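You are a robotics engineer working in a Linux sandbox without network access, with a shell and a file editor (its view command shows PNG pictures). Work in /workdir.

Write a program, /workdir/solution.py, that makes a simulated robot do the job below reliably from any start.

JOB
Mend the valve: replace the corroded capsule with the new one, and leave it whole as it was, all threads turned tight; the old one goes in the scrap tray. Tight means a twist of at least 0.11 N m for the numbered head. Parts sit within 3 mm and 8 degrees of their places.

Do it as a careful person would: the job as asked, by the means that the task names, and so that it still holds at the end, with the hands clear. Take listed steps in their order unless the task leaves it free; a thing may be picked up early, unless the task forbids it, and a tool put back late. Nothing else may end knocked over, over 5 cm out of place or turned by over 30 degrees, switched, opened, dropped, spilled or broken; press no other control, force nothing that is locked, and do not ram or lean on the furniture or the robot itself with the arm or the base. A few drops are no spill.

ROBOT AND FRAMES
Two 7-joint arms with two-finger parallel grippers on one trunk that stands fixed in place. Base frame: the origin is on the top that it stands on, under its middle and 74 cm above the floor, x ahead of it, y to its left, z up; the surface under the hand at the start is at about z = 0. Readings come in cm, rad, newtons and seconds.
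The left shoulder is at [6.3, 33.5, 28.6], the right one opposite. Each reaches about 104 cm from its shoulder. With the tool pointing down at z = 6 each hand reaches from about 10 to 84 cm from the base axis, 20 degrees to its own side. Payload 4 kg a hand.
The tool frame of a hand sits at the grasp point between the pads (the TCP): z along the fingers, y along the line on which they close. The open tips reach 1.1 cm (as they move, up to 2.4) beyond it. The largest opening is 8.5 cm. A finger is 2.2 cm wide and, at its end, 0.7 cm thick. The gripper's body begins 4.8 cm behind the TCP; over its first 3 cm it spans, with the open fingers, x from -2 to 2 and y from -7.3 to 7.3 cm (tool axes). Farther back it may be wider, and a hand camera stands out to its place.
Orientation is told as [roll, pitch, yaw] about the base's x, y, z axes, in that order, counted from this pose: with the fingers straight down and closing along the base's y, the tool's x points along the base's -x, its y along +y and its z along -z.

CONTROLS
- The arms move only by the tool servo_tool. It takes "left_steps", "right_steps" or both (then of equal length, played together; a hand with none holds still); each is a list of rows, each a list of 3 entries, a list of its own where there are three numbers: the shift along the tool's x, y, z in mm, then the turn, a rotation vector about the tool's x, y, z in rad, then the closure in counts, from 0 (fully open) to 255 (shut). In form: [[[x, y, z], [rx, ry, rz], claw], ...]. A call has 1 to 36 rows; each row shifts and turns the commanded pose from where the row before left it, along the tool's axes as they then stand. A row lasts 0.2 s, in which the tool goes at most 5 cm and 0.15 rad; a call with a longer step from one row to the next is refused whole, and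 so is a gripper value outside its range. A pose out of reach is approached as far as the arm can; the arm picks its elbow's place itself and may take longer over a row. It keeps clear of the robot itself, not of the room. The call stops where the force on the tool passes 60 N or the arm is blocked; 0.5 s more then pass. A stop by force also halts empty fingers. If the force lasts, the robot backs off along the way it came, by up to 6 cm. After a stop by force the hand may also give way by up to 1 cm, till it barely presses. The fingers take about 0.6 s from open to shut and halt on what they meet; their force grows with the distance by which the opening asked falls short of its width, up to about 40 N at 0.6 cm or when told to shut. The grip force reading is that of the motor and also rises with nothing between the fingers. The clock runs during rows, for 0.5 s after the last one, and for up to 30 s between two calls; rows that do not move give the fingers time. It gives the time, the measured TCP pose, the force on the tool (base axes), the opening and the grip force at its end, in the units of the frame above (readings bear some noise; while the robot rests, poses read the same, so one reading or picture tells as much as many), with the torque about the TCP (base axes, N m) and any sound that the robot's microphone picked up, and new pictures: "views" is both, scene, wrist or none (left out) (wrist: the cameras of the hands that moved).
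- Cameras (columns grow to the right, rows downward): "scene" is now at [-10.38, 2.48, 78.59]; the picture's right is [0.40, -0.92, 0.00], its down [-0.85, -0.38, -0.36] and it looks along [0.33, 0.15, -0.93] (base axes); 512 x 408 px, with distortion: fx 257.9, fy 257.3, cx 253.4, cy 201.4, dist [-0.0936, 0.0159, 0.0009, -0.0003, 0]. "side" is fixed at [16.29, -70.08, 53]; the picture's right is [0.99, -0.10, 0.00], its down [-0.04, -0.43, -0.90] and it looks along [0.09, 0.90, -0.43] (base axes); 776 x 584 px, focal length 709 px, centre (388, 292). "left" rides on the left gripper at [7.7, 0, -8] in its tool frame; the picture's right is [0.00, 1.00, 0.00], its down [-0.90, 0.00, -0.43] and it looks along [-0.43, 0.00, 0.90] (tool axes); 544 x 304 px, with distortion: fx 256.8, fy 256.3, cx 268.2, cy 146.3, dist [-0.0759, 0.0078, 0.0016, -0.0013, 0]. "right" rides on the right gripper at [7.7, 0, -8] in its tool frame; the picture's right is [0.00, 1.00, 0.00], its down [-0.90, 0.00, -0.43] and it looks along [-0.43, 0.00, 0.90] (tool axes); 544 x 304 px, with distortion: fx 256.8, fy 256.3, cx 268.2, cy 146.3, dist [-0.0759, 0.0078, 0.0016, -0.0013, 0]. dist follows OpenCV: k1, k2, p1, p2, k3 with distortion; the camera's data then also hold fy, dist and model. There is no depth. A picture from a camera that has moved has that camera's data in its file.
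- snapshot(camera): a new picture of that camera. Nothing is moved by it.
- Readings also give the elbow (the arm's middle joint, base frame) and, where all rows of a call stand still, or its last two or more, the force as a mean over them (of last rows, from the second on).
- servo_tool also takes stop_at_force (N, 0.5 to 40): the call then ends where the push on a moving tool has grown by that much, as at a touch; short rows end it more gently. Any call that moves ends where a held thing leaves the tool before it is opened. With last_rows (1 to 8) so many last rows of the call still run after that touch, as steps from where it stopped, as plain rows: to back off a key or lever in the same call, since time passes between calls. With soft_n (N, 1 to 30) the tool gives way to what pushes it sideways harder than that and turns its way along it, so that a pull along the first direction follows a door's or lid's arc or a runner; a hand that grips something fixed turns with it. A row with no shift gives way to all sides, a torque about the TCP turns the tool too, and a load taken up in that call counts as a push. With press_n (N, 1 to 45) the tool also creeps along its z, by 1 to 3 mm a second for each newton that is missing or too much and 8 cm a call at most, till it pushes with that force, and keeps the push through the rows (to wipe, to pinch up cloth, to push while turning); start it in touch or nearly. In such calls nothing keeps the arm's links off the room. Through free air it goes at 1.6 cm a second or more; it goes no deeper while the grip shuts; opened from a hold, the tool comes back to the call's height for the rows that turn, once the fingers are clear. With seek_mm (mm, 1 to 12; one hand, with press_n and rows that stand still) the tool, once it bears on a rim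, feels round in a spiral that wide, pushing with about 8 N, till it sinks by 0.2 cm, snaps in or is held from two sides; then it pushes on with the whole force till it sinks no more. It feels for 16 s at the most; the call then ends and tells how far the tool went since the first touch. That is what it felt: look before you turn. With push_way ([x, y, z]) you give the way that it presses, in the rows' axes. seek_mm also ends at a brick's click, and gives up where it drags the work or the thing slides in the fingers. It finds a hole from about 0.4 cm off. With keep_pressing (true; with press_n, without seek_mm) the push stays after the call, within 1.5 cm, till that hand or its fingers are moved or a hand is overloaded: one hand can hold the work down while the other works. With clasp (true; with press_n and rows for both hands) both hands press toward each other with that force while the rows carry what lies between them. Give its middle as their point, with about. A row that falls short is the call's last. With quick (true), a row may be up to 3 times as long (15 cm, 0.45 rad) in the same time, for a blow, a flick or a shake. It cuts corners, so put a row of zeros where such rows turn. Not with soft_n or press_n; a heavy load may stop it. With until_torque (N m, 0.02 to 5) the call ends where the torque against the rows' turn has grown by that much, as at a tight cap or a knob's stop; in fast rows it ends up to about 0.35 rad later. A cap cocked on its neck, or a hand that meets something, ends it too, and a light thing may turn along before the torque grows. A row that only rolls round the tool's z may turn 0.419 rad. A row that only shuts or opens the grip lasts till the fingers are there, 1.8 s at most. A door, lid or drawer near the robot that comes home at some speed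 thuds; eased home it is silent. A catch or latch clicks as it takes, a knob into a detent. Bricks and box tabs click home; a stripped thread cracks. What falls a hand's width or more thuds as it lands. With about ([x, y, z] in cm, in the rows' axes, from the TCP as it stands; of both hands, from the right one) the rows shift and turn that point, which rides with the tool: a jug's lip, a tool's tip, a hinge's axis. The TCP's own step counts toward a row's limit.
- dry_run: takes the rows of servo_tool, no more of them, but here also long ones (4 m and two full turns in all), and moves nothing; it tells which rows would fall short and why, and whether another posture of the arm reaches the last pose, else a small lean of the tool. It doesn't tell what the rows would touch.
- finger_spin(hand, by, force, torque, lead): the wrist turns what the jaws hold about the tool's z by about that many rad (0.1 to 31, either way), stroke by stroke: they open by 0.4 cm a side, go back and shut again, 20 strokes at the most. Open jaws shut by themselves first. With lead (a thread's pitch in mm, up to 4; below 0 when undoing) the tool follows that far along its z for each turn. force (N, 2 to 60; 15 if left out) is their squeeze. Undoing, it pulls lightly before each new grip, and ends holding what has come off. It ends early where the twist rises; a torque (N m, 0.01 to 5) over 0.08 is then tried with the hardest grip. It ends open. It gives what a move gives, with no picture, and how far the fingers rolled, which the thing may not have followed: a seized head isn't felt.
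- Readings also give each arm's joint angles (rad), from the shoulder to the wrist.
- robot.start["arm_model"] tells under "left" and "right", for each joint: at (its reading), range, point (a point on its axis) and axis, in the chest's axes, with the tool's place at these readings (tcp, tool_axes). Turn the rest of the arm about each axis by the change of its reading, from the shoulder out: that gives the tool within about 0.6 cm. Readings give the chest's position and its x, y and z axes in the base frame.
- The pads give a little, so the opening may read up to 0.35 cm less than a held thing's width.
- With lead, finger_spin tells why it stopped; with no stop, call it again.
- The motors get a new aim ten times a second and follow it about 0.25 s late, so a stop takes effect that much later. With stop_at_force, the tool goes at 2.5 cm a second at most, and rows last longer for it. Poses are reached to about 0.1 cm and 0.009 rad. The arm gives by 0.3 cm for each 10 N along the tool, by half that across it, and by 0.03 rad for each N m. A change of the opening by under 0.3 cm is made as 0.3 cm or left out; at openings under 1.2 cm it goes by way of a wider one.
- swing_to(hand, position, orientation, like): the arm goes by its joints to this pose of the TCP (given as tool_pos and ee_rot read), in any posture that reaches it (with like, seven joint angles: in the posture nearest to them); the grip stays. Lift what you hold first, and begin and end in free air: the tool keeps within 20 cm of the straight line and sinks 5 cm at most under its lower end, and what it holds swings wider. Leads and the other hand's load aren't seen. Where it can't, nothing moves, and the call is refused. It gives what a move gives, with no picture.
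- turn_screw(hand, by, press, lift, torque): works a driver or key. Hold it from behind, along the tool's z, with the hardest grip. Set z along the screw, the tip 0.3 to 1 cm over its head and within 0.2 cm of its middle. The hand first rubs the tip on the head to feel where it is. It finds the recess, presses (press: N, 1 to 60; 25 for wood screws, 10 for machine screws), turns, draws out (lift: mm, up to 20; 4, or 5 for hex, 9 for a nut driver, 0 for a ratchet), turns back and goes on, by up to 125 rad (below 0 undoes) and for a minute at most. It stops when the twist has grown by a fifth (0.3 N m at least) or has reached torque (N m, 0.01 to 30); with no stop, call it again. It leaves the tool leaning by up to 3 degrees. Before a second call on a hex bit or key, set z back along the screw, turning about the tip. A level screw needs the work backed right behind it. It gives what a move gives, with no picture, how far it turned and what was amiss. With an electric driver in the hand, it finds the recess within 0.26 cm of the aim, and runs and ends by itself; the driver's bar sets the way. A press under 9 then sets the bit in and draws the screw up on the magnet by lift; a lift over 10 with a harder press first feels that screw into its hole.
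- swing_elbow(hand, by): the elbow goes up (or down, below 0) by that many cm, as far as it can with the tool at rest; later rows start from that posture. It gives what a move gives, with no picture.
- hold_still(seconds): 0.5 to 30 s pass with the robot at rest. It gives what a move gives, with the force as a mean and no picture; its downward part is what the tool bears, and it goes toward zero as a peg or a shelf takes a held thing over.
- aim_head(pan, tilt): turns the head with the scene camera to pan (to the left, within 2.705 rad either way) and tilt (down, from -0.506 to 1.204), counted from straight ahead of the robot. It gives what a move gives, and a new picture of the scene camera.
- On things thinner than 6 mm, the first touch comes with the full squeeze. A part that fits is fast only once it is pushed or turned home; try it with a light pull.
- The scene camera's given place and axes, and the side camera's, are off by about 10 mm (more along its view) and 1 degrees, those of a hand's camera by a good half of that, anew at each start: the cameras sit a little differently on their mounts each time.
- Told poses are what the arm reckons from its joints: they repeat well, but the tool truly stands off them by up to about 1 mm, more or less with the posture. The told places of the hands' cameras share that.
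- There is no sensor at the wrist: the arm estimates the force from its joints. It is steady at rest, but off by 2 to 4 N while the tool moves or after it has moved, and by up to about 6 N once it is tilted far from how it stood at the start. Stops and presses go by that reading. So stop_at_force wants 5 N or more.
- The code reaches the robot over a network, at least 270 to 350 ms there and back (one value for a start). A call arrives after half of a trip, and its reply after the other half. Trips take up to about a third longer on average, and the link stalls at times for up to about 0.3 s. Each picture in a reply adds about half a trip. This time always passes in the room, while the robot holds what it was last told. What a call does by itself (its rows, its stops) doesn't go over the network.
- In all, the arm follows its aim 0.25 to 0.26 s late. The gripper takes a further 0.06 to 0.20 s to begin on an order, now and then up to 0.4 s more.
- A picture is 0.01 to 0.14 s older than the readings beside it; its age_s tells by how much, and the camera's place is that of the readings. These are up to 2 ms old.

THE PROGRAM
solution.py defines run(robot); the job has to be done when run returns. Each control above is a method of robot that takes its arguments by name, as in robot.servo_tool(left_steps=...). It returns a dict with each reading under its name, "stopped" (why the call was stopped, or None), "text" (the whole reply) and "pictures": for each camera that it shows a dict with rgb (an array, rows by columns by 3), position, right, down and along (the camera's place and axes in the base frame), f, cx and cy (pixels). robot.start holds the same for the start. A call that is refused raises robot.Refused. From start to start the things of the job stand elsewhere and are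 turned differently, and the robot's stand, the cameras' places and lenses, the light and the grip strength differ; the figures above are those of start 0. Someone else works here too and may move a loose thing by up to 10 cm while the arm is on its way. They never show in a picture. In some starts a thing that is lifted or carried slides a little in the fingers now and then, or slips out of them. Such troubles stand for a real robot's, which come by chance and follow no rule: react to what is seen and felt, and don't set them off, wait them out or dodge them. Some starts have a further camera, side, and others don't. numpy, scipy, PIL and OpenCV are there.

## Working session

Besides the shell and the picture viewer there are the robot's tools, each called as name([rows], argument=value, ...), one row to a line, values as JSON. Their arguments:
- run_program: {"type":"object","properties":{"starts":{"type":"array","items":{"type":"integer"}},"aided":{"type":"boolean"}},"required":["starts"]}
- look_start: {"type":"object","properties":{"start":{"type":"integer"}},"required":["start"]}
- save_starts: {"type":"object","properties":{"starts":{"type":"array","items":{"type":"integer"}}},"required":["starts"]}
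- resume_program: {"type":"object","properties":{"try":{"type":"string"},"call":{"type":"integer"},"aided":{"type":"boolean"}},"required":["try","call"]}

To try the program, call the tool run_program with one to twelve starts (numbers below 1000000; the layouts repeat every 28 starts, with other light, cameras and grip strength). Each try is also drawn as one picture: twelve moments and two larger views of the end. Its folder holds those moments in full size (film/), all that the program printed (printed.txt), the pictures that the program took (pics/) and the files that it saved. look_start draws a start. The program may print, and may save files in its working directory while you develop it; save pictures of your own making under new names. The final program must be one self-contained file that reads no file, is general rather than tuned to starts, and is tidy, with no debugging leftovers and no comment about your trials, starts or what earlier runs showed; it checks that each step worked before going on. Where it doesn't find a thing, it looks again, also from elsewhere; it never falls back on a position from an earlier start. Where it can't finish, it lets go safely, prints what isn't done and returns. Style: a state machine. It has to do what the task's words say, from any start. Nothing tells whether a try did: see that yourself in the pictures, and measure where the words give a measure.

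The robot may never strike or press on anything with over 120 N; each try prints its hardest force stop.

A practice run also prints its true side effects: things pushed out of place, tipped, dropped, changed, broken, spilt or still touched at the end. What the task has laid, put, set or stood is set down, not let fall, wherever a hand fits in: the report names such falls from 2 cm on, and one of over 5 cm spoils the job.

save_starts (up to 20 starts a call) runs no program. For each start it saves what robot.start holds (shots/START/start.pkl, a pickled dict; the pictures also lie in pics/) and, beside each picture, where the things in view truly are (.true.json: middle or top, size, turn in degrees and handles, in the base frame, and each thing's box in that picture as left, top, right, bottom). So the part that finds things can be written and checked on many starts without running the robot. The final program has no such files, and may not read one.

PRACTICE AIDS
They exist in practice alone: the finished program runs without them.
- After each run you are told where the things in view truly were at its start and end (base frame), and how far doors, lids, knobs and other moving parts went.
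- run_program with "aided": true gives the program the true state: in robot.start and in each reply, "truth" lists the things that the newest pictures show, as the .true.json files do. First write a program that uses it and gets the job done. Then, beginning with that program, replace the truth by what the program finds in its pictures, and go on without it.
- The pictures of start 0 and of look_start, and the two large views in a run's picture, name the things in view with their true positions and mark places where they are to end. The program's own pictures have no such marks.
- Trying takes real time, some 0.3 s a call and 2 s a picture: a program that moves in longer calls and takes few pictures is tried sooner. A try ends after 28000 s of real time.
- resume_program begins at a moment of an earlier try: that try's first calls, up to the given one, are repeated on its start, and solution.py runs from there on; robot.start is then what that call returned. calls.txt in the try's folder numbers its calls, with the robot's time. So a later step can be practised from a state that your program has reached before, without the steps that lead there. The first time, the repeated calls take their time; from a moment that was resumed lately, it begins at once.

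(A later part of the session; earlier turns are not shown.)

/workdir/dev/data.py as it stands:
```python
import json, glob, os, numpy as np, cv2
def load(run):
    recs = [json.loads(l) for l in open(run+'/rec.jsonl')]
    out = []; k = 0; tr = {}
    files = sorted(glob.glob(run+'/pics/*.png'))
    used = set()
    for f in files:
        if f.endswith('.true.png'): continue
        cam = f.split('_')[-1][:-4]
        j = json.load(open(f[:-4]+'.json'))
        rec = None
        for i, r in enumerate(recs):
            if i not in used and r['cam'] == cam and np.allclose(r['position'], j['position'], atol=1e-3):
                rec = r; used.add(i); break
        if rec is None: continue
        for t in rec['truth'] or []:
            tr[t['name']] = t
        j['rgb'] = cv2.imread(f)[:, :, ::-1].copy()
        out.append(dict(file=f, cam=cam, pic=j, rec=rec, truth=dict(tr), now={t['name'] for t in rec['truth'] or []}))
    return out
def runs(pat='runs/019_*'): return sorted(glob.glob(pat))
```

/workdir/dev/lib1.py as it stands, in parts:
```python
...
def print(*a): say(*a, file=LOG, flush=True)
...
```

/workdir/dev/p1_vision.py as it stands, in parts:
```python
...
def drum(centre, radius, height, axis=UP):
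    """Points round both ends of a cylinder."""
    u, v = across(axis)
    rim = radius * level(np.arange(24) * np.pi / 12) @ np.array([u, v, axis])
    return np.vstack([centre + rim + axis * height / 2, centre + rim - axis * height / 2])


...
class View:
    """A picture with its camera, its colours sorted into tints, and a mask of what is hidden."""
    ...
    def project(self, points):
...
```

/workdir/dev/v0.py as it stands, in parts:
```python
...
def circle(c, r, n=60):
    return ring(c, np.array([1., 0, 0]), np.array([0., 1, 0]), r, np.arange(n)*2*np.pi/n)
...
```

```bash
cd /workdir && cut -c1-220 runs/023_start0/log.txt | head -230
```

```text
      T 0 capsule [31.3, 9.0, 1.6] -56.0 0
      T 0 numbered head [23.0, 9.0, 10.9] -90.0 0
      T 0 tamper guard [23.0, 9.0, 10.8] -90.0 0
      T 0 scrap tray [18.2, -3.4, 1.1] -100.0 0
== 0 SURVEY  left 0.0
   cal left [ 0.06  0.2  -0.34  0.   -0.   -0.01] [22.98  8.98  0.  ] [-0.02 -0.02]
   cal right [ 0.25 -0.16  0.14  0.01  0.    0.01] [22.98  9.01  0.  ] [-0.02  0.01]
   sight new capsule 30 [31.28  9.09  1.6   0.    0.    1.  ] err [-0.02  0.09  0.  ]
== 40 CHOOSE  right 116.0
== 40 TAKE tamper guard right 116.0
      T 45 tamper guard [23.0, 9.1, 13.4] -90.0 0
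   # 45 r 134.2 [22.98, 9.11, 15.03] [-0.002, 0.002, -1.147] F [-0.1, 0.5, 0.5] Mz -0.09 w 5.55  ['heard: pop']
      T 46 tamper guard [23.0, 9.0, 20.4] -90.0 0
   held [-0.01 -0.    1.57] [ 0. -0. -1.] err [-0.    0.01 -0.08]
      T 48 tamper guard [23.0, 9.0, 20.3] -90.0 0
   on_valve tamper guard False
== 48 PARK tamper guard right 135.7
      T 49 tamper guard [23.0, 9.0, 20.4] -90.0 0
   plan -1.0 (array([12. , 16. ,  4.6]), np.float64(0.8), np.float64(0.0), array([3.5])) call 49
      T 50 tamper guard [12.0, 16.0, 20.3] -72.0 0
      T 52 tamper guard [12.1, 16.0, 5.1] -72.0 0
      T 53 tamper guard [12.0, 16.0, 3.0] -72.0 0
   # 53 r 150.0 [12.02, 16.07, 4.63] [0.0, 0.0, -0.885] F [-0.5, 1.0, -0.1] Mz -0.1 w 5.51 stopped in row 11 (right hand): TOUCH 
      T 54 tamper guard [12.1, 16.0, 3.0] -72.0 0
   release [12.03 16.06  0.06] twist 0.01 wrist 0.8
   sight tamper guard 4 [12.03 16.05  3.    0.    0.    1.  ] err [-0.07  0.05  0.  ]
== 56 CHOOSE tamper guard right 153.6
== 56 TAKE numbered head right 153.6
== 60 UNSCREW numbered head right 168.2
      T 61 numbered head [23.0, 9.0, 11.1] 70.0 0
   # 62 r 175.9 [23.0, 9.0, 12.34] [0.001, 0.0, -0.546] F [1.1, 0.2, -1.7] Mz -0.02 w 4.6 stopped in row 6 (right hand): TOUCH 
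   release [23.02  8.99  8.93] twist 0.05 wrist 1.4
      T 66 numbered head [23.0, 9.0, 11.2] -129.0 0
   # 67 r 192.2 [23.01, 9.01, 12.5] [-0.002, -0.002, -0.545] F [-1.2, 0.2, -1.5] Mz -0.04 w 4.64 stopped in row 5 (right hand): TOUCH 
   release [23.02  9.    9.07] twist 0.02 wrist 1.4
      T 71 numbered head [23.0, 9.0, 11.3] 31.0 0
   # 72 r 208.7 [23.01, 9.02, 12.59] [0.002, -0.002, -0.548] F [0.0, 0.6, -1.4] Mz -0.12 w 4.67 stopped in row 5 (right hand): TOUCH 
   release [23.03  9.01  9.19] twist 0.0 wrist 1.4
      T 76 numbered head [23.0, 9.0, 11.5] -169.0 0
   # 77 r 225.2 [23.0, 9.04, 12.75] [0.004, 0.002, -0.55] F [-0.8, 1.0, -1.0] Mz 0.01 w 4.6 stopped in row 5 (right hand): TOUCH 
      T 78 numbered head [23.0, 9.0, 11.5] -168.0 0
   release [23.02  9.04  9.33] twist 0.02 wrist 1.4
      T 80 numbered head [23.0, 9.0, 11.5] -169.0 0
      T 81 numbered head [23.0, 9.0, 11.6] -8.0 0
      T 82 numbered head [23.0, 9.0, 11.6] -9.0 0
   # 82 r 241.7 [23.05, 8.98, 12.84] [0.002, -0.002, -0.545] F [0.4, -1.1, -2.8] Mz -0.12 w 4.64 stopped in row 5 (right hand): TOUCH 
   release [23.03  8.99  9.47] twist 0.0 wrist 1.4
      T 86 numbered head [23.0, 9.0, 11.7] 152.0 0
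   # 87 r 258.1 [23.02, 8.98, 12.97] [0.002, -0.003, -0.543] F [-1.1, -0.8, -0.1] Mz -0.15 w 4.67 stopped in row 5 (right hand): TOUCH 
   release [23.   9.   9.6] twist 0.03 wrist 1.4
      T 91 numbered head [23.0, 9.0, 12.0] -47.0 1
      T 92 numbered head [23.0, 9.1, 12.5] -47.0 1
      T 93 numbered head [23.0, 9.1, 15.0] -47.0 1
      T 94 numbered head [23.0, 9.0, 20.9] -47.0 1
      T 95 pressure cup [23.0, 9.0, 11.6] -90.0 0
      T 95 numbered head [22.9, 9.1, 20.8] -47.0 1
   held [-0.01  0.    1.29] [ 0.  0. -1.] err [-0.11 -0.01  0.02]
   on_valve numbered head False
== 96 PARK numbered head right 278.6
   plan -1.0 (array([32. , 19. ,  3.4]), np.float64(0.8), np.float64(0.0), array([2.])) call 97
      T 98 numbered head [32.0, 19.1, 20.8] -86.0 0
      T 99 corroded capsule [23.0, 9.0, 10.4] -90.0 0
      T 100 numbered head [32.0, 19.0, 4.2] -86.0 0
      T 101 numbered head [32.0, 19.1, 2.1] -86.0 0
   # 101 r 293.9 [32.01, 19.05, 3.31] [0.004, 0.002, -1.222] F [0.0, 0.7, 0.5] Mz -0.11 w 4.56 stopped in row 12 (right hand): TOUCH 
   release [32.02 19.05 -0.08] twist 0.0 wrist 0.8
   sight numbered head 4 [31.99 19.03  2.1   0.    0.    1.  ] err [-0.01 -0.07  0.  ]
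== 104 CHOOSE numbered head right 297.6
== 104 TAKE pressure cup right 297.6
      T 108 pressure cup [22.9, 9.0, 11.6] -89.0 0
      T 109 pressure cup [23.0, 8.9, 14.1] -89.0 0
      T 110 pressure cup [22.9, 8.9, 20.2] -89.0 0
   held [-0.04 -0.    1.82] [-0. -0. -1.] err [ 0.06  0.05 -0.08]
   on_valve pressure cup False
== 112 PARK pressure cup right 312.5
   plan -1.0 (array([32. , -0.9,  2.7]), np.float64(0.8), np.float64(-0.01), array([2.6])) call 113
      T 114 pressure cup [32.0, -1.1, 20.1] -106.0 0
      T 115 pressure cup [32.0, -1.0, 20.1] -106.0 0
      T 116 pressure cup [32.0, -1.1, 3.0] -106.0 0
      T 117 pressure cup [32.0, -1.1, 0.9] -106.0 0
   # 117 r 327.6 [32.01, -1.01, 2.73] [-0.004, -0.007, -1.438] F [-0.5, 0.2, 0.6] Mz -0.04 w 2.81 stopped in row 11 (right hand): TOUCH 
   release [32.01 -1.07  0.06] twist 0.0 wrist 0.8
   sight pressure cup 4 [32.03 -1.21  0.85  0.    0.    1.  ] err [ 0.03 -0.11 -0.05]
== 120 CHOOSE pressure cup right 331.4
== 120 TAKE corroded capsule right 331.4
      T 124 corroded capsule [23.1, 9.0, 10.4] -91.0 1
      T 125 corroded capsule [23.0, 9.0, 13.0] -91.0 1
      T 126 corroded capsule [23.0, 9.0, 19.6] -91.0 1
      T 127 corroded capsule [23.0, 8.9, 19.6] -91.0 1
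   held [0.06 0.   2.38] [ 0.  0. -1.] err [ 0.11  0.04 -0.08]
      T 128 corroded capsule [23.0, 8.9, 19.5] -91.0 1
   on_valve corroded capsule False
== 128 SCRAP corroded capsule right 346.6
   plan -1.0 (array([18.1, -3.6,  4.4]), np.float64(0.8), np.float64(0.0), array([1.8])) call 129
      T 130 corroded capsule [18.1, -3.6, 19.6] -91.0 1
      T 131 corroded capsule [18.1, -3.5, 19.6] -91.0 1
      T 132 corroded capsule [18.1, -3.5, 4.0] -91.0 1
      T 133 corroded capsule [18.1, -3.5, 2.0] -91.0 1
   # 133 r 360.7 [18.13, -3.55, 4.45] [0.0, 0.003, -1.145] F [-0.4, -0.1, 0.0] Mz -0.03 w 2.01 stopped in row 10 (right hand): TOUCH 
      T 134 corroded capsule [18.1, -3.5, 2.0] -91.0 0
   release [18.1  -3.49  0.47] twist 0.0 wrist 0.8
   sight corroded capsule 4 [18.06 -3.6   2.    0.    0.    1.  ] err [-0.04 -0.1   0.  ]
== 136 CHOOSE corroded capsule right 364.6
== 136 PICK new capsule right 364.6
   plan 0.0 (array([31.3,  9.1,  4.2]), np.float64(-1.0), np.float64(0.0), array([1.2])) call 137
   sight new capsule 13 [31.3   9.03  1.6   0.    0.    1.  ] err [0.   0.03 0.  ]
   sight new capsule 4 [31.31  8.99  1.6   0.    0.    1.  ] err [ 0.01 -0.01  0.  ]
      T 144 capsule [31.3, 9.1, 1.6] -55.0 0
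   held [-0.01  0.    2.48] [-0.  0. -1.] err [-0.04 -0.04  0.  ]
      T 146 capsule [31.4, 9.1, 3.6] -55.0 0
      T 147 capsule [31.4, 9.1, 19.5] -55.0 0
== 147 FIT new capsule right 389.3
      T 148 capsule [22.9, 9.1, 14.0] 57.0 0
   held [-0.01  0.    2.39] [-0.  0. -1.] err [-0.03  0.03 -0.03]
      T 150 capsule [22.9, 9.1, 12.1] 57.0 0
      T 151 capsule [23.0, 9.1, 10.4] 57.0 0
   # 151 r 398.9 [23.03, 9.0, 12.87] [0.0, 0.0, -1.143] F [-1.4, -1.4, 1.3] Mz -0.07 w 1.98 stopped in row 9 (right hand): TOUCH 
   release [23.03  8.99  8.88] twist -0.09 wrist 0.8
   on_valve new capsule True
== 155 CHOOSE new capsule right 403.5
== 155 PICK pressure cup right 403.5
   plan 0.0 (array([32. , -1.2,  2.6]), np.float64(0.8), np.float64(0.0), array([2.8])) call 156
   sight pressure cup 13 [32.03 -1.18  0.85  0.    0.    1.  ] err [ 0.03 -0.08 -0.05]
   sight pressure cup 4 [32.05 -1.15  0.85  0.    0.    1.  ] err [ 0.05 -0.05 -0.05]
   held [0.02 0.   1.79] [ 0.  0. -1.] err [-0.05  0.02  0.05]
      T 165 pressure cup [32.0, -1.1, 2.8] -106.0 0
      T 166 pressure cup [32.0, -1.0, 20.3] -106.0 0
== 166 FIT pressure cup right 426.1
      T 167 pressure cup [22.9, 9.1, 15.0] -90.0 0
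      T 168 pressure cup [23.0, 9.1, 15.0] -90.0 0
   held [ 0.02 -0.    1.74] [ 0.  0. -1.] err [ 0.   -0.05 -0.04]
      T 169 pressure cup [23.0, 9.1, 13.2] -90.0 0
      T 170 capsule [23.0, 9.0, 10.4] 57.0 0
      T 170 pressure cup [23.0, 9.1, 11.6] -90.0 0
   # 170 r 433.3 [23.07, 9.02, 13.34] [-0.004, -0.002, -1.15] F [-0.4, -0.3, 1.2] Mz 0.19 w 2.81 stopped in row 9 (right hand): TOUCH 
   release [23.06  9.03 10.75] twist 0.01 wrist 0.8
   on_valve pressure cup True
== 174 CHOOSE pressure cup right 437.8
== 174 PICK numbered head right 437.8
   plan 0.0 (array([32. , 19. ,  3.4]), np.float64(0.8), np.float64(0.0), array([2.])) call 175
   sight numbered head 13 [32.   19.01  2.1   0.    0.    1.  ] err [-0.   -0.09  0.  ]
   sight numbered head 4 [31.99 19.08  2.1   0.    0.    1.  ] err [-0.01 -0.02  0.  ]
   held [0.03 0.   1.14] [ 0.  0. -1.] err [-0.09  0.01 -0.  ]
      T 184 numbered head [32.0, 19.1, 4.1] -86.0 0
      T 185 numbered head [32.0, 19.1, 20.8] -86.0 0
== 185 FIT numbered head right 460.0
      T 186 numbered head [22.9, 9.0, 16.6] -89.0 0
      T 187 numbered head [22.9, 9.0, 16.7] -89.0 0
   held [0.03 0.   1.17] [ 0.  0. -1.] err [-0.03  0.04  0.08]
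      T 188 numbered head [23.0, 9.1, 14.8] -89.0 0
      T 189 numbered head [23.0, 9.0, 11.8] -89.0 0
   # 189 r 468.2 [23.03, 8.94, 13.0] [-0.002, -0.002, -1.285] F [-0.3, -0.9, 0.5] Mz 0.03 w 4.56 stopped in row 15 (right hand): TOUCH 
      T 190 numbered head [23.0, 9.0, 11.8] -146.0 0
   # 191 r 472.8 [22.95, 8.93, 12.95] [-0.001, -0.001, -2.285] F [-0.4, 0.7, 0.7] Mz 0.09 w 4.56 stopped in row 6 (right hand): TOUCH 
   release [22.97  8.96  9.68] twist -0.01 wrist -0.34
== 192 SCREW numbered head right 474.2
      T 195 numbered head [23.0, 9.0, 11.7] 54.0 0
      T 197 numbered head [23.0, 9.0, 11.7] 53.0 0
   release [23.02  9.    9.51] twist -0.06 wrist -1.4
      T 200 numbered head [23.0, 9.0, 11.5] -107.0 0
   release [23.04  9.01  9.4 ] twist -0.02 wrist -1.4
      T 205 numbered head [23.0, 9.0, 11.4] 92.0 0
   release [23.    8.99  9.27] twist 0.09 wrist -1.4
      T 210 numbered head [23.0, 9.0, 11.3] -68.0 0
      T 212 numbered head [23.0, 9.0, 11.3] -69.0 0
   release [23.03  9.01  9.09] twist -0.1 wrist -1.4
      T 215 numbered head [23.0, 9.0, 11.1] 131.0 0
   release [23.02  9.    9.  ] twist -0.06 wrist -1.4
      T 220 numbered head [23.0, 9.0, 11.0] -29.0 0
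   release [22.99  8.99  8.87] twist 0.11 wrist -1.4
      T 225 numbered head [23.0, 9.0, 10.9] -84.0 0
   # 225 r 580.5 [23.0, 9.03, 12.0] [0.003, 0.002, -1.519] F [-0.3, 0.5, 0.4] Mz -0.12 w 4.67 stopped in row 9 (right hand): the torque grew by the amount asked 
   release [23.    9.03  8.81] twist -0.19 wrist 0.43
      T 230 numbered head [23.0, 9.0, 10.9] -89.0 0
   # 230 r 588.9 [23.0, 9.03, 12.2] [-0.002, -0.002, -0.801] F [-0.1, 0.5, -0.3] Mz -0.23 w 4.56 stopped in row 3 (right hand): the torque grew by the amount asked 
   release [22.99  9.02  8.81] twist -0.21 wrist 1.14
      T 235 numbered head [23.0, 9.0, 10.9] -84.0 0
   # 235 r 596.4 [22.83, 9.11, 12.15] [-0.002, 0.0, -0.58] F [-3.0, 2.4, 0.8] Mz -0.25 w 4.64 stopped in row 2 (right hand): the torque grew by the amount asked 
   release [22.86  9.09  8.79] twist -0.19 wrist 1.36
   # 240 r 604.1 [23.01, 9.03, 12.19] [-0.002, 0.002, -0.661] F [-2.7, 2.5, -1.1] Mz -0.22 w 4.56 stopped in row 3 (right hand): the torque grew by the amount asked 
      T 242 numbered head [23.0, 9.0, 10.9] -85.0 0
   release [22.88  9.13  8.82] twist -0.16 wrist 1.28
      T 245 numbered head [23.0, 9.0, 10.9] -86.0 0
   # 245 r 611.9 [22.97, 9.02, 12.16] [0.004, -0.004, -0.658] F [-2.4, 1.8, -0.1] Mz -0.24 w 4.6 stopped in row 3 (right hand): the torque grew by the amount asked 
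   release [22.85  9.12  8.81] twist -0.19 wrist 1.29
      T 250 numbered head [23.0, 9.0, 10.9] -87.0 0
   # 250 r 619.5 [23.02, 8.97, 12.21] [0.002, 0.0, -0.628] F [0.5, 1.1, 1.2] Mz -0.25 w 4.64 stopped in row 3 (right hand): the torque grew by the amount asked 
      T 252 numbered head [23.0, 9.0, 10.9] -86.0 0
   release [22.93  9.04  8.78] twist -0.11 wrist 1.32
== 252 RECOVER numbered head right 622.3
   on_valve numbered head True
== 257 TAKE numbered head right 630.0
== 261 UNSCREW numbered head right 643.4
      T 262 numbered head [23.0, 9.0, 11.1] 74.0 0
   # 263 r 650.9 [22.96, 9.03, 12.36] [0.0, 0.0, -0.545] F [0.0, 1.0, 0.8] Mz 0.02 w 4.52 stopped in row 5 (right hand): TOUCH 
   release [23.    9.01  8.93] twist 0.02 wrist 1.4
      T 267 numbered head [23.0, 9.0, 11.2] -126.0 0
   # 268 r 667.1 [22.99, 9.02, 12.46] [-0.003, 0.0, -0.546] F [-1.2, 0.2, -0.4] Mz -0.04 w 4.67 stopped in row 5 (right hand): TOUCH 
   release [23.03  8.99  9.07] twist 0.02 wrist 1.4
      T 272 numbered head [23.0, 9.0, 11.3] 34.0 0
   # 273 r 683.8 [22.98, 9.02, 12.61] [-0.002, 0.0, -0.545] F [-0.5, -0.4, -0.2] Mz -0.14 w 4.67 stopped in row 5 (right hand): TOUCH 
   release [23.01  9.    9.2 ] twist 0.02 wrist 1.4
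      T 277 numbered head [23.0, 9.0, 11.5] -165.0 0
   # 278 r 699.6 [22.98, 9.04, 12.78] [-0.003, 0.002, -0.545] F [-1.3, 0.7, -0.5] Mz 0.01 w 4.56 stopped in row 6 (right hand): TOUCH 
   release [23.01  9.02  9.33] twist 0.03 wrist 1.4
      T 282 numbered head [23.0, 9.0, 11.6] -5.0 0
   # 283 r 716.2 [22.97, 9.0, 12.85] [0.002, 0.002, -0.541] F [-0.5, 0.1, -1.6] Mz -0.11 w 4.67 stopped in row 6 (right hand): TOUCH 
   release [23.03  8.96  9.45] twist 0.02 wrist 1.4
      T 287 numbered head [23.0, 9.0, 11.7] 156.0 0
      T 288 numbered head [23.0, 9.0, 11.7] 155.0 0
   # 288 r 732.9 [22.96, 9.02, 13.01] [0.003, 0.002, -0.541] F [-0.6, 0.7, -0.4] Mz -0.09 w 4.67 stopped in row 6 (right hand): TOUCH 
   release [23.01  9.    9.59] twist 0.02 wrist 1.4
      T 292 numbered head [23.0, 9.0, 11.9] -44.0 0
      T 293 numbered head [23.0, 9.0, 12.4] -45.0 0
      T 294 numbered head [23.1, 9.0, 14.9] -45.0 0
      T 295 numbered head [23.0, 9.0, 20.7] -45.0 0
   held [-0.01  0.    1.33] [ 0. -0. -1.] err [-0.   -0.02 -0.02]
   on_valve numbered head False
== 297 PARK numbered head right 753.7
   plan -1.0 (array([35. , 14. ,  3.4]), np.float64(1.4), np.float64(0.0), array([1.5])) call 298
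      T 299 numbered head [35.0, 14.0, 20.7] -54.0 0
      T 301 numbered head [34.9, 14.0, 4.2] -54.0 0
      T 302 numbered head [35.0, 14.0, 2.1] -54.0 0
   # 302 r 768.2 [34.97, 14.02, 3.4] [0.0, 0.001, -0.714] F [0.3, 0.1, 0.8] Mz 0.08 w 4.56 stopped in row 11 (right hand): TOUCH 
   release [ 3.498e+01  1.401e+01 -3.000e-02] twist 0.0 wrist 1.4
   sight numbered head 4 [34.99 13.96  2.1   0.    0.    1.  ] err [-0.01 -0.04  0.  ]
== 305 CHOOSE numbered head right 772.0
== 305 PICK numbered head right 772.0
   plan 0.0 (array([35. , 14. ,  3.4]), np.float64(1.4), np.float64(0.0), array([1.5])) call 306
   sight numbered head 13 [34.99 13.97  2.1   0.    0.    1.  ] err [-0.01 -0.03  0.  ]
```

```bash
cd /workdir && grep -h "^on" runs/019_start2[0-4]/log.txt | cut -c1-200 | tail -32; sed -n 230,600p runs/023_start0/log.txt | grep -v "  T " | cut -c1-200 | tail -95
```

```text
on 323.2 [22.93, 4.01, 13.3] [0.002, 0.002, 0.089] F [1.5, 1.6, -1.7] Mz 0.19 q3,7 -1.026 1.347 w 4.68 g 18.9  
on 337.2 [23.1, 4.06, 13.12] [0.0, -0.004, 0.382] F [4.8, 1.5, 2.7] Mz 0.01 q3,7 -0.942 1.11 w 4.53 g 19.4  
on 350.2 [23.03, 4.03, 12.9] [0.0, 0.0, 0.396] F [2.8, 4.2, 2.0] Mz 0.01 q3,7 -0.935 1.096 w 4.59 g 18.5  
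on 363.7 [23.07, 4.06, 12.67] [0.0, -0.007, 0.4] F [4.0, 3.1, 0.4] Mz 0.0 q3,7 -0.922 1.084 w 4.65 g 19.3  
on 376.7 [23.07, 4.05, 12.44] [0.002, -0.004, 0.408] F [3.1, 1.1, -2.1] Mz 0.03 q3,7 -0.913 1.079 w 4.68 g 18.5  
on 389.7 [23.09, 4.05, 12.3] [0.0, -0.007, 0.412] F [5.1, 2.7, 2.7] Mz 0.02 q3,7 -0.909 1.065 w 4.68 g 19.8  
on 402.8 [23.07, 4.03, 12.08] [0.0, -0.005, 0.395] F [4.1, 4.0, 0.9] Mz 0.04 q3,7 -0.909 1.075 w 4.68 g 19.3  
on 416.4 [22.9, 3.96, 11.84] [-0.002, -0.002, 0.417] F [2.3, -0.8, -1.5] Mz 0.43 q3,7 -0.904 1.045 w 4.68 g 19.7  
on 430.8 [22.88, 3.96, 11.67] [0.0, -0.002, 0.421] F [2.4, 0.5, -0.7] Mz 0.5 q3,7 -0.88 1.054 w 4.68 g 20.1  
on 297.3 [22.95, -0.99, 13.17] [-0.002, 0.002, 0.232] F [-3.2, -0.8, 1.2] Mz 0.11 q3,7 -0.613 1.422 w 4.64 g 16.3  
on 310.2 [22.99, -0.98, 12.99] [0.002, 0.002, 0.56] F [-0.2, -2.1, -0.6] Mz 0.0 q3,7 -0.517 1.155 w 4.56 g 20.5  
on 322.6 [23.03, -0.93, 12.83] [0.002, 0.004, 0.574] F [-1.0, 1.9, 3.5] Mz 0.11 q3,7 -0.503 1.154 w 4.64 g 19.8  
on 335.1 [23.04, -0.94, 12.59] [0.0, -0.002, 0.562] F [-0.9, 2.0, 1.4] Mz 0.02 q3,7 -0.503 1.148 w 4.67 g 16.4  
on 347.2 [22.97, -0.96, 12.44] [0.002, -0.002, 0.555] F [-1.9, -0.7, 3.7] Mz 0.04 q3,7 -0.51 1.148 w 4.67 g 20.5  
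on 359.8 [22.98, -0.97, 12.22] [0.0, -0.002, 0.581] F [-0.6, 0.9, 5.1] Mz 0.0 q3,7 -0.503 1.122 w 4.56 g 16.8  
on 372.2 [22.99, -0.97, 12.03] [0.002, 0.0, 0.597] F [-1.2, 0.1, 2.7] Mz 0.06 q3,7 -0.494 1.114 w 4.59 g 21.3  
on 385.8 [22.99, -0.98, 11.8] [0.002, 0.0, 0.59] F [-0.2, -0.7, 3.6] Mz 0.29 q3,7 -0.518 1.096 w 4.56 g 19.6  
on 401.3 [23.0, -0.95, 11.63] [0.0, 0.002, 0.588] F [-0.6, 1.7, 2.2] Mz 0.44 q3,7 -0.499 1.112 w 4.56 g 20.0  
on 306.5 [23.05, 3.99, 13.23] [-0.003, -0.004, 0.178] F [4.4, -1.5, -0.3] Mz 0.18 q3,7 -0.864 1.381 w 4.68 g 18.9  
on 319.8 [23.04, 4.01, 13.05] [0.0, -0.003, 0.466] F [4.3, 0.1, 2.7] Mz 0.29 q3,7 -0.785 1.143 w 4.59 g 19.3  
on 332.1 [23.02, 3.99, 12.9] [0.0, 0.0, 0.47] F [1.5, 0.9, 2.8] Mz 0.14 q3,7 -0.791 1.134 w 4.68 g 19.4  
on 344.6 [23.02, 3.99, 12.65] [0.002, -0.002, 0.471] F [0.3, -0.1, 4.5] Mz 0.15 q3,7 -0.789 1.122 w 4.68 g 19.9  
on 356.8 [23.0, 3.99, 12.49] [0.0, 0.0, 0.465] F [1.0, 1.6, 2.6] Mz 0.18 q3,7 -0.764 1.143 w 4.65 g 19.5  
on 369.1 [23.04, 4.01, 12.27] [0.002, 0.0, 0.483] F [2.9, 1.2, 3.6] Mz 0.13 q3,7 -0.766 1.117 w 4.56 g 19.3  
on 381.5 [22.99, 3.96, 12.06] [0.003, 0.002, 0.482] F [0.6, 0.7, 3.5] Mz 0.12 q3,7 -0.773 1.107 w 4.65 g 19.2  
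on 393.4 [23.0, 4.04, 11.89] [0.0, 0.0, 1.491] F [1.1, -0.9, 1.1] Mz -0.13 q3,7 -0.494 0.293 w 4.68 g 19.6 stopped in row 14 (left hand): the torque grew by the amount asked 
   release [35.03 13.98  0.  ] twist 0.01 wrist 1.4
   sight numbered head 4 [35.01 13.94  2.1   0.    0.    1.  ] err [ 0.01 -0.06  0.  ]
== 567 CHOOSE numbered head right 1445.8
== 567 PICK numbered head right 1445.8
   plan 0.0 (array([35. , 13.9,  3.4]), np.float64(1.4), np.float64(0.0), array([1.5])) call 568
   sight numbered head 13 [35.   13.93  2.1   0.    0.    1.  ] err [-0.   -0.07  0.  ]
   sight numbered head 4 [34.99 13.96  2.1   0.    0.    1.  ] err [-0.01 -0.04  0.  ]
   held [0.  0.  1.2] [-0. -0. -1.] err [-0.07  0.03 -0.  ]
   # 578 r 1468.0 [34.96, 13.88, 21.9] [-0.002, 0.0, -0.719] F [-0.9, -0.3, 0.0] Mz -0.02 w 3.99 stopped in row 7 (right hand): the held thing left the tool ['heard: thud']
== 578 RECOVER numbered head right 1468.0
   release [34.96 13.88 18.6 ] twist 0.01 wrist 1.4
   on_valve numbered head False
   on_valve numbered head False
== 585 FIND numbered head right 1480.8
   sight numbered head 13 None err None
   sight numbered head 13 None err None
   sight numbered head 13 None err None
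   sight numbered head 30 [27.66 -6.91  2.35 -0.79  0.61  0.  ] err [-0.34 -0.31  0.05]
== 594 PICK numbered head right 1506.3
   plan 0.0 (array([28.4, -7.5,  2.5]), np.float64(1.62), np.float64(1.05), array([2.])) call 595
   sight numbered head 13 [27.88 -6.67  2.35  0.71  0.7   0.  ] err [-0.12 -0.07  0.05]
== 599 PICK numbered head right 1515.5
   plan 0.0 (array([27.9, -6.6,  3.4]), np.float64(-0.11), np.float64(-0.45), array([0.4])) call 600
   sight numbered head 13 [27.93 -6.71  2.35 -0.8   0.6   0.  ] err [-0.07 -0.11  0.05]
== 604 PICK numbered head right 1524.0
   plan 0.0 (array([28.7, -7.3,  2.5]), np.float64(1.63), np.float64(1.05), array([1.5])) call 605
   sight numbered head 13 [27.99 -6.79  2.35 -0.79  0.62  0.  ] err [-0.01 -0.19  0.05]
   sight numbered head 4 [28.03 -6.73  2.35 -0.78  0.62  0.  ] err [ 0.03 -0.13  0.05]
   held [ 0.34 -0.    1.05] [0.49 0.02 0.87] err [ 0.01  0.03 -0.09]
== 615 PARK numbered head right 1550.0
   plan -1.0 (array([34.9, 14.2,  3.2]), np.float64(0.8), np.float64(-0.52), array([1.2])) call 616
   # 620 r 1565.5 [34.84, 14.24, 4.49] [0.009, -0.515, -1.309] F [-0.6, 1.3, -1.3] Mz 0.1 w 4.67 stopped in row 6 (right hand): TOUCH 
   release [34.91 14.03  1.31] twist 0.02 wrist 0.8
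   sight numbered head 4 None err None
== 623 FIND numbered head right 1569.3
   sight numbered head 13 None err None
   sight numbered head 13 None err None
   sight numbered head 13 None err None
   sight numbered head 30 None err None
   sight numbered head 30 None err None
   sight numbered head 30 [34.44 14.75  2.1   0.    0.    1.  ] err [-0.46  0.75 -1.2 ]
== 637 PICK numbered head right 1610.3
   plan 0.0 (array([34.4, 14.7,  3.4]), np.float64(0.4), np.float64(0.0), array([1.4])) call 638
   sight numbered head 13 None err None
   sight numbered head 4 None err None
== 644 FIND numbered head right 1628.0
   sight numbered head 13 None err None
   sight numbered head 13 None err None
   sight numbered head 13 None err None
   sight numbered head 30 None err None
   sight numbered head 30 None err None
   sight numbered head 30 [34.45 14.73  2.1   0.    0.    1.  ] err [-0.45  0.73 -1.2 ]
== 658 PICK numbered head right 1667.6
   plan 0.0 (array([34.4, 14.7,  3.4]), np.float64(0.4), np.float64(0.0), array([1.4])) call 659
   sight numbered head 13 None err None
   sight numbered head 4 None err None
== 665 FIND numbered head right 1685.2
   sight numbered head 13 None err None
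   sight numbered head 13 None err None
   sight numbered head 13 None err None
   sight numbered head 30 None err None
   sight numbered head 30 None err None
   sight numbered head 30 [34.43 14.76  2.1   0.    0.    1.  ] err [-0.47  0.76 -1.2 ]
== 679 PICK numbered head right 1724.8
   plan 0.0 (array([34.4, 14.8,  3.4]), np.float64(0.4), np.float64(0.0), array([1.4])) call 680
   sight numbered head 13 None err None
   sight numbered head 4 None err None
== 686 FIND numbered head right 1742.3
   sight numbered head 13 None err None
   sight numbered head 13 None err None
   sight numbered head 13 None err None
   sight numbered head 30 None err None
   sight numbered head 30 None err None
   sight numbered head 30 None err None
   sight numbered head 30 None err None
   sight numbered head 30 None err None
   sight numbered head 30 None err None
   # 708 r 1809.2 [24.94, 25.62, 32.97] [-0.002, -0.004, -2.123] F [-1.2, -0.1, -0.3] Mz 0.06 w 6.23  ['right hand out of reach, approached as far as the arm can: row 22 (row 22: the arm would meet th
   # 709 r 1810.3 [24.98, 25.59, 33.0] [-0.002, -0.002, -2.124] F [-1.1, 0.1, -0.9] Mz 0.06 w 6.23  ['right hand out of reach, approached as far as the arm can: row 1 (row 1: the arm would meet the ot
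   sight numbered head 30 None err None
   # 711 r 1814.3 [24.91, 25.7, 33.0] [-0.002, -0.002, -2.068] F [0.5, -0.4, -1.5] Mz -0.06 w 6.23  ['right hand out of reach, approached as far as the arm can: row 2 (row 2: the arm would meet the ot
   # 712 r 1815.4 [24.9, 25.7, 33.01] [-0.004, -0.002, -2.07] F [0.3, -0.5, -1.3] Mz -0.07 w 6.23  ['right hand out of reach, approached as far as the arm can: row 1 (row 1: the arm would meet the oth
   sight numbered head 30 None err None
   # 714 r 1817.3 [24.9, 25.7, 33.01] [-0.004, -0.002, -2.07] F [0.3, -0.6, -1.5] Mz -0.07 w 6.23  ['right hand out of reach, approached as far as the arm can: row 2 (row 2: the arm would meet the oth
   # 715 r 1818.3 [24.9, 25.7, 33.01] [-0.004, -0.002, -2.07] F [0.4, -0.5, -1.3] Mz -0.07 w 6.23  ['right hand out of reach, approached as far as the arm can: row 1 (row 1: the arm would meet the oth
   sight numbered head 30 None err None
   sight numbered head 30 None err None
   sight numbered head 30 None err None
   sight numbered head 30 None err None
   sight numbered head 30 None err None
   sight numbered head 30 None err None
   sight numbered head 30 None err None
   on_valve numbered head False
   on_valve numbered head False
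END None 11.48
```

```bash
cd /workdir && ls runs/023_start0; sed -n 218,234p runs/023_start0/calls.txt | cut -c1-250; grep -l until_torque dev/e*.py; cat dev/e9.py | head -60
```

```text
calls.txt
film
film.png
log.txt
pics
printed.txt
rec.jsonl
solution.py
218 556.9 s servo_tool
219 558.6 s servo_tool
220 567.4 s servo_tool
221 568.8 s hold_still
222 570.2 s servo_tool
223 575.9 s servo_tool
224 577.1 s servo_tool
225 580.5 s servo_tool
226 581.8 s hold_still
227 583.3 s servo_tool
228 585.9 s servo_tool
229 587.2 s servo_tool
230 588.9 s servo_tool
231 590.2 s hold_still
232 591.6 s servo_tool
233 593.3 s servo_tool
234 595.3 s servo_tool
dev/e8.py
def run(robot):
    h = H(robot, 'right'); h.claw = cl(6.9)
    h.log = lambda tag='': None
    def show(tag):
        o = h.o
        t = find(o,'numbered head') if 'right' in o['pictures'] else {'yaw':''}
        print(tag, round(np.degrees(o['right_ee_rot'][2]),1), 'Mz', o['right_moment'][2], t['yaw'], [l for l in o['text'].split('\n') if 'heard' in l] or '', (o['stopped'] or '')[:60], end=' | ')
    def st(a, n=1, **k):
        h.do([[[0,0,0],[0,0,a/n],h.claw]]*n+[[[0,0,0],[0,0,0],h.claw]]*3, **k); show('')
    def back():
        print('\nBACK')
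        for i in range(9): st(-.005)
        st(-.005, views='wrist')
        print()
    h.grip(255, views='wrist'); show('grip')
    for rep in range(2):
        print('\nFWD')
        for i in range(30):
            st(.008)
            if h.o['right_moment'][2] > (.9, .5)[rep]: break
        h.o = robot.hold_still(seconds=2); show('hold')
        h.grip(cl(6), views='wrist'); show('open')
        h.grip(255, views='wrist'); show('grip')
        back()
```

```bash
cd /workdir && sed -n 230,900p runs/023_start0/log.txt | grep -n "T 5[7-9]\|T 6[0-3]" | cut -c1-150; ls runs/023_start0/pics | grep -v "json\|true" | tail -62 | tr '\n' ' '; cat dev/mont.py
```

```text
182:      T 575 numbered head [34.9, 13.9, 2.1] 28.0 0
184:      T 577 numbered head [35.0, 13.9, 4.1] 28.0 0
185:      T 578 numbered head [26.1, -3.5, 3.9] -126.0 112
188:      T 579 numbered head [28.0, -6.6, 2.3] -126.0 92
189:      T 579 scrap tray [18.2, -3.4, 1.1] -101.0 0
191:      T 583 corroded capsule [18.0, -3.5, 2.0] -91.0 0
209:      T 612 numbered head [27.9, -6.7, 2.3] -126.0 92
211:      T 614 numbered head [27.9, -6.7, 4.3] -126.0 92
212:      T 615 numbered head [27.9, -6.7, 21.9] -126.0 92
214:      T 616 numbered head [27.9, -6.7, 21.8] -126.0 92
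216:      T 617 numbered head [34.9, 14.0, 20.7] -136.0 178
217:      T 618 numbered head [35.0, 14.0, 20.7] -136.0 178
218:      T 619 numbered head [35.0, 13.9, 4.3] -136.0 178
219:      T 620 numbered head [34.9, 14.0, 3.3] -135.0 178
620_right.png 625_right.png 629_right.png 631_right.png 634_right.png 641_right.png 643_right.png 645_right.png 647_right.png 651_right.png 653_right.png 657_right.png 662_right.png 667_right.png 669_right.png 672_right.png 677_right.png 682_right.png 684_right.png 687_right.png 690_right.png 692_right.png 694_right.png 697_right.png 701_right.png 703_right.png 706_right.png 708_right.png 711_right.png 713_right.png 715_right.png 719_right.png 723_right.png 725_right.png 728_right.png 730_right.png 733_right.png 735_right.png 737_right.png 740_right.png 744_right.png 746_right.png 749_right.png 751_right.png 755_right.png 757_right.png 759_right.png 762_right.png 764_right.png 766_right.png 769_right.png 772_right.png 775_right.png 778_right.png 780_right.png 782_right.png 785_right.png 787_right.png 789_right.png 793_right.png 795_right.png 797_right.png import sys
from PIL import Image
# mont.py out cols scale files...
out, cols, sc = sys.argv[1], int(sys.argv[2]), float(sys.argv[3])
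ims = [Image.open(f).convert('RGB') for f in sys.argv[4:]]
ims = [i.resize((int(i.width*sc), int(i.height*sc)), Image.LANCZOS) for i in ims]
w = max(i.width for i in ims); h = max(i.height for i in ims)
W = Image.new('RGB', (w*cols, h*((len(ims)+cols-1)//cols)))
for k, i in enumerate(ims): W.paste(i, (w*(k % cols), h*(k//cols)))
W.save(out)
```

View /workdir/runs/023_start0/film.png

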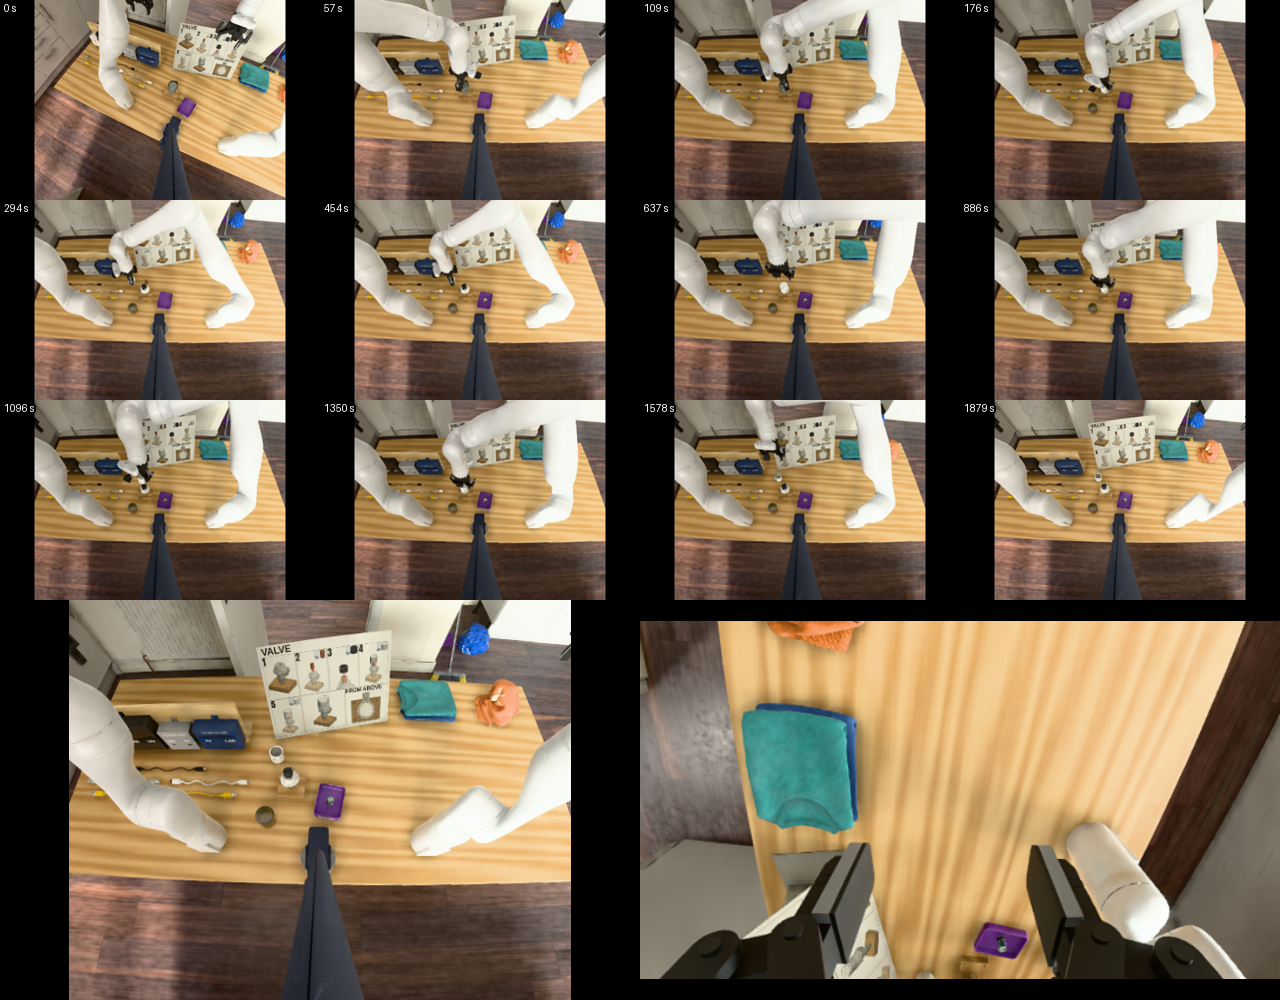

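```bash
cd /workdir && P=runs/023_start0/pics; python dev/mont.py v/a.png 3 1 $P/647_right.png $P/657_right.png $P/667_right.png $P/669_right.png $P/672_right.png $P/682_right.png $P/684_right.png $P/687_right.png $P/690_right.png $P/692_right.png $P/701_right.png $P/703_right.png; sed -n 230,900p runs/023_start0/log.txt | grep "T 6[2-9]\|T 7" | cut -c1-150; python - <<'EOF'
import json
for l in open('/workdir/runs/023_start0/rec.jsonl'):
    r = json.loads(l)
    if r['clock'] and 1560 < r['clock'] < 1580:
        print(r['clock'], [t for t in r['truth'] if 'head' in t['name']])
EOF
```

```text
      T 620 numbered head [34.9, 14.0, 3.3] -135.0 178
```

View /workdir/v/a.png

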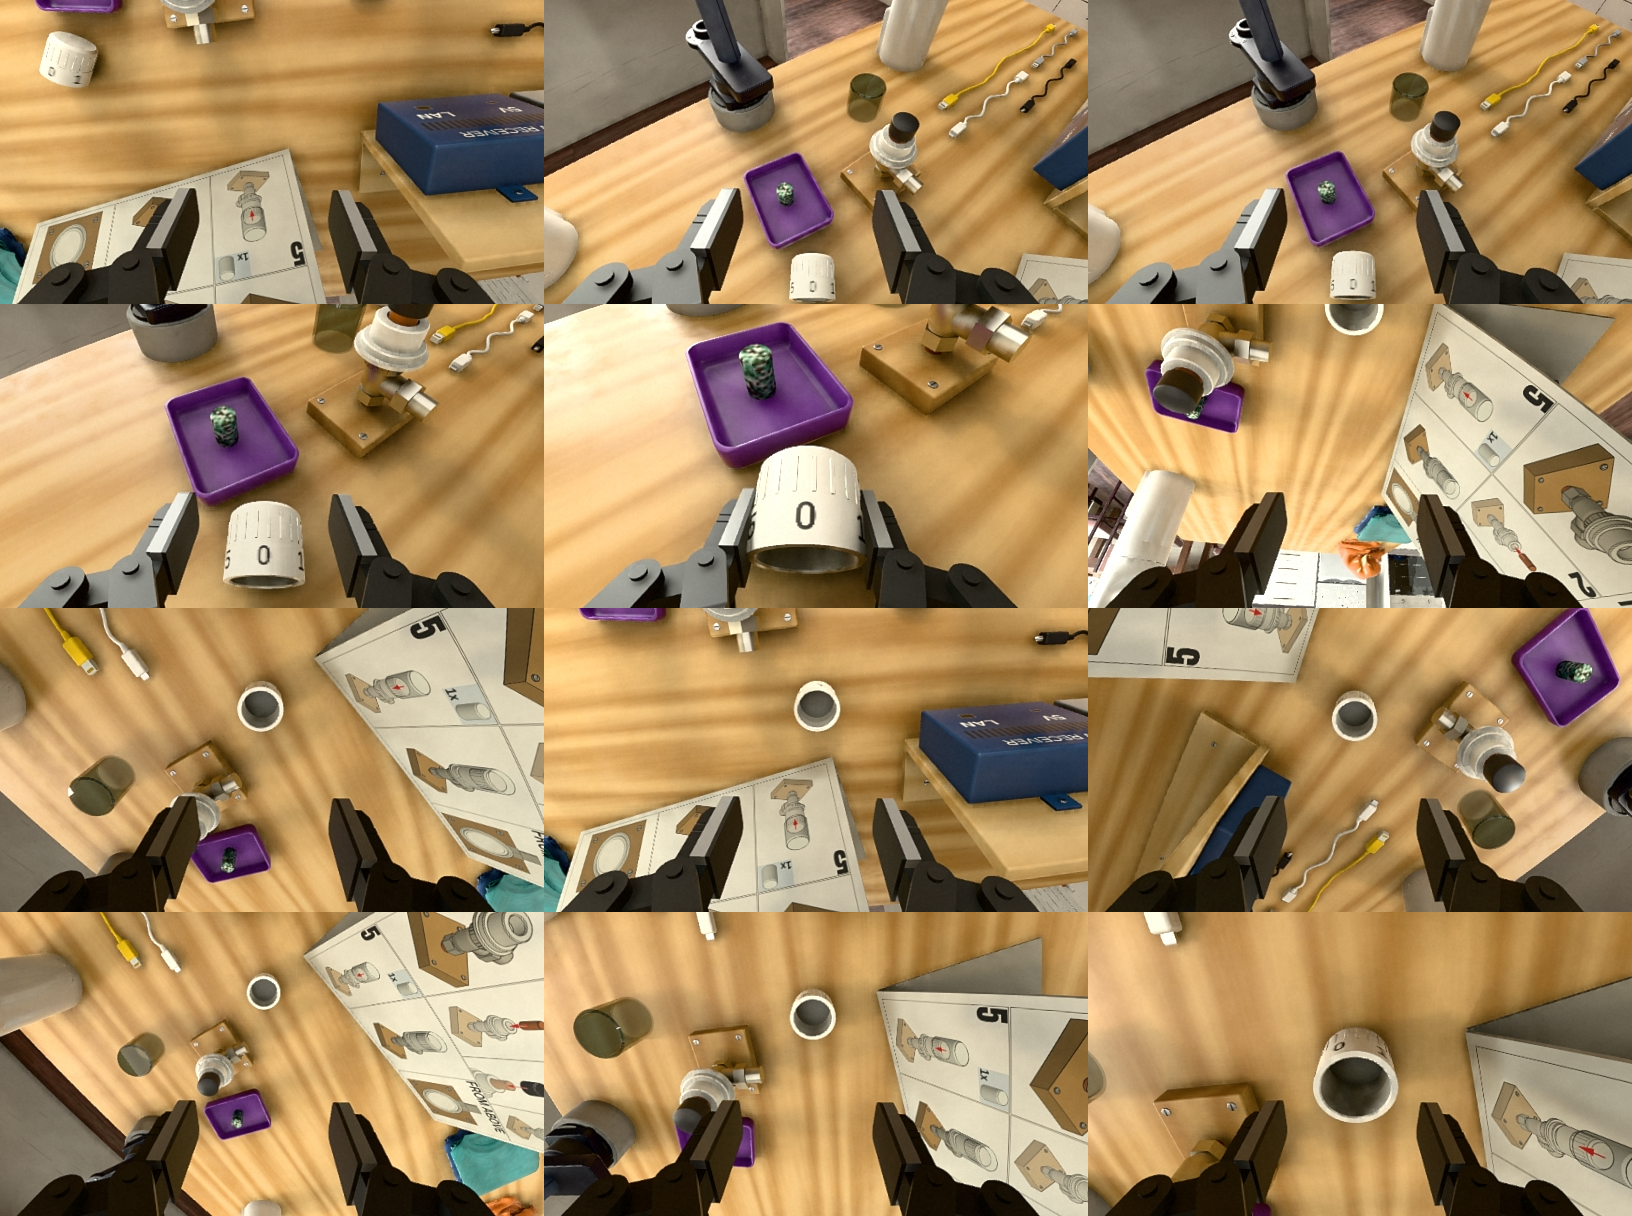

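```bash
cd /workdir && tail -3 runs/023_start0/rec.jsonl | python -c "
import sys, json
for l in sys.stdin: print([t for t in json.loads(l)['truth'] if 'head' in t['name']])"; python - <<'EOF'
import json, sys
sys.path.insert(0, 'dev')
import numpy as np
from data import *
from p1_vision import *
d = load('runs/023_start0')
for x in d:
    n = int(x['file'].split('/')[-1][:3])
    if 680 <= n <= 703: print(n, [t for t in x['rec']['truth'] if 'head' in t['name']])
ims = []
for x in d:
    n = int(x['file'].split('/')[-1][:3])
    if n in (684, 703):
        v = View(x['pic'], np.array([.25, -.16, .14, .008, .002, .008]))
        im = cv2.resize(x['pic']['rgb'][:, :, ::-1], None, fx=4, fy=4, interpolation=cv2.INTER_CUBIC)
        for z, col in ((2.1, (0, 255, 0)), (3.3, (0, 0, 255))):
            for u in v.project(drum(np.array([34.9, 14, z]), 2.35, 4.2)): cv2.circle(im, tuple(np.round(u*4+1.5).astype(int)), 2, col, -1)
        u = np.round(v.project(np.array([34.9, 14, 3]))*4).astype(int)
        ims.append(im[u[1]-260:u[1]+260, u[0]-260:u[0]+260])
cv2.imwrite('v/a.png', np.hstack(ims))
EOF
```

```text
[]
[]
[]
682 []
684 []
687 []
690 []
692 []
694 []
697 []
701 []
703 []
```

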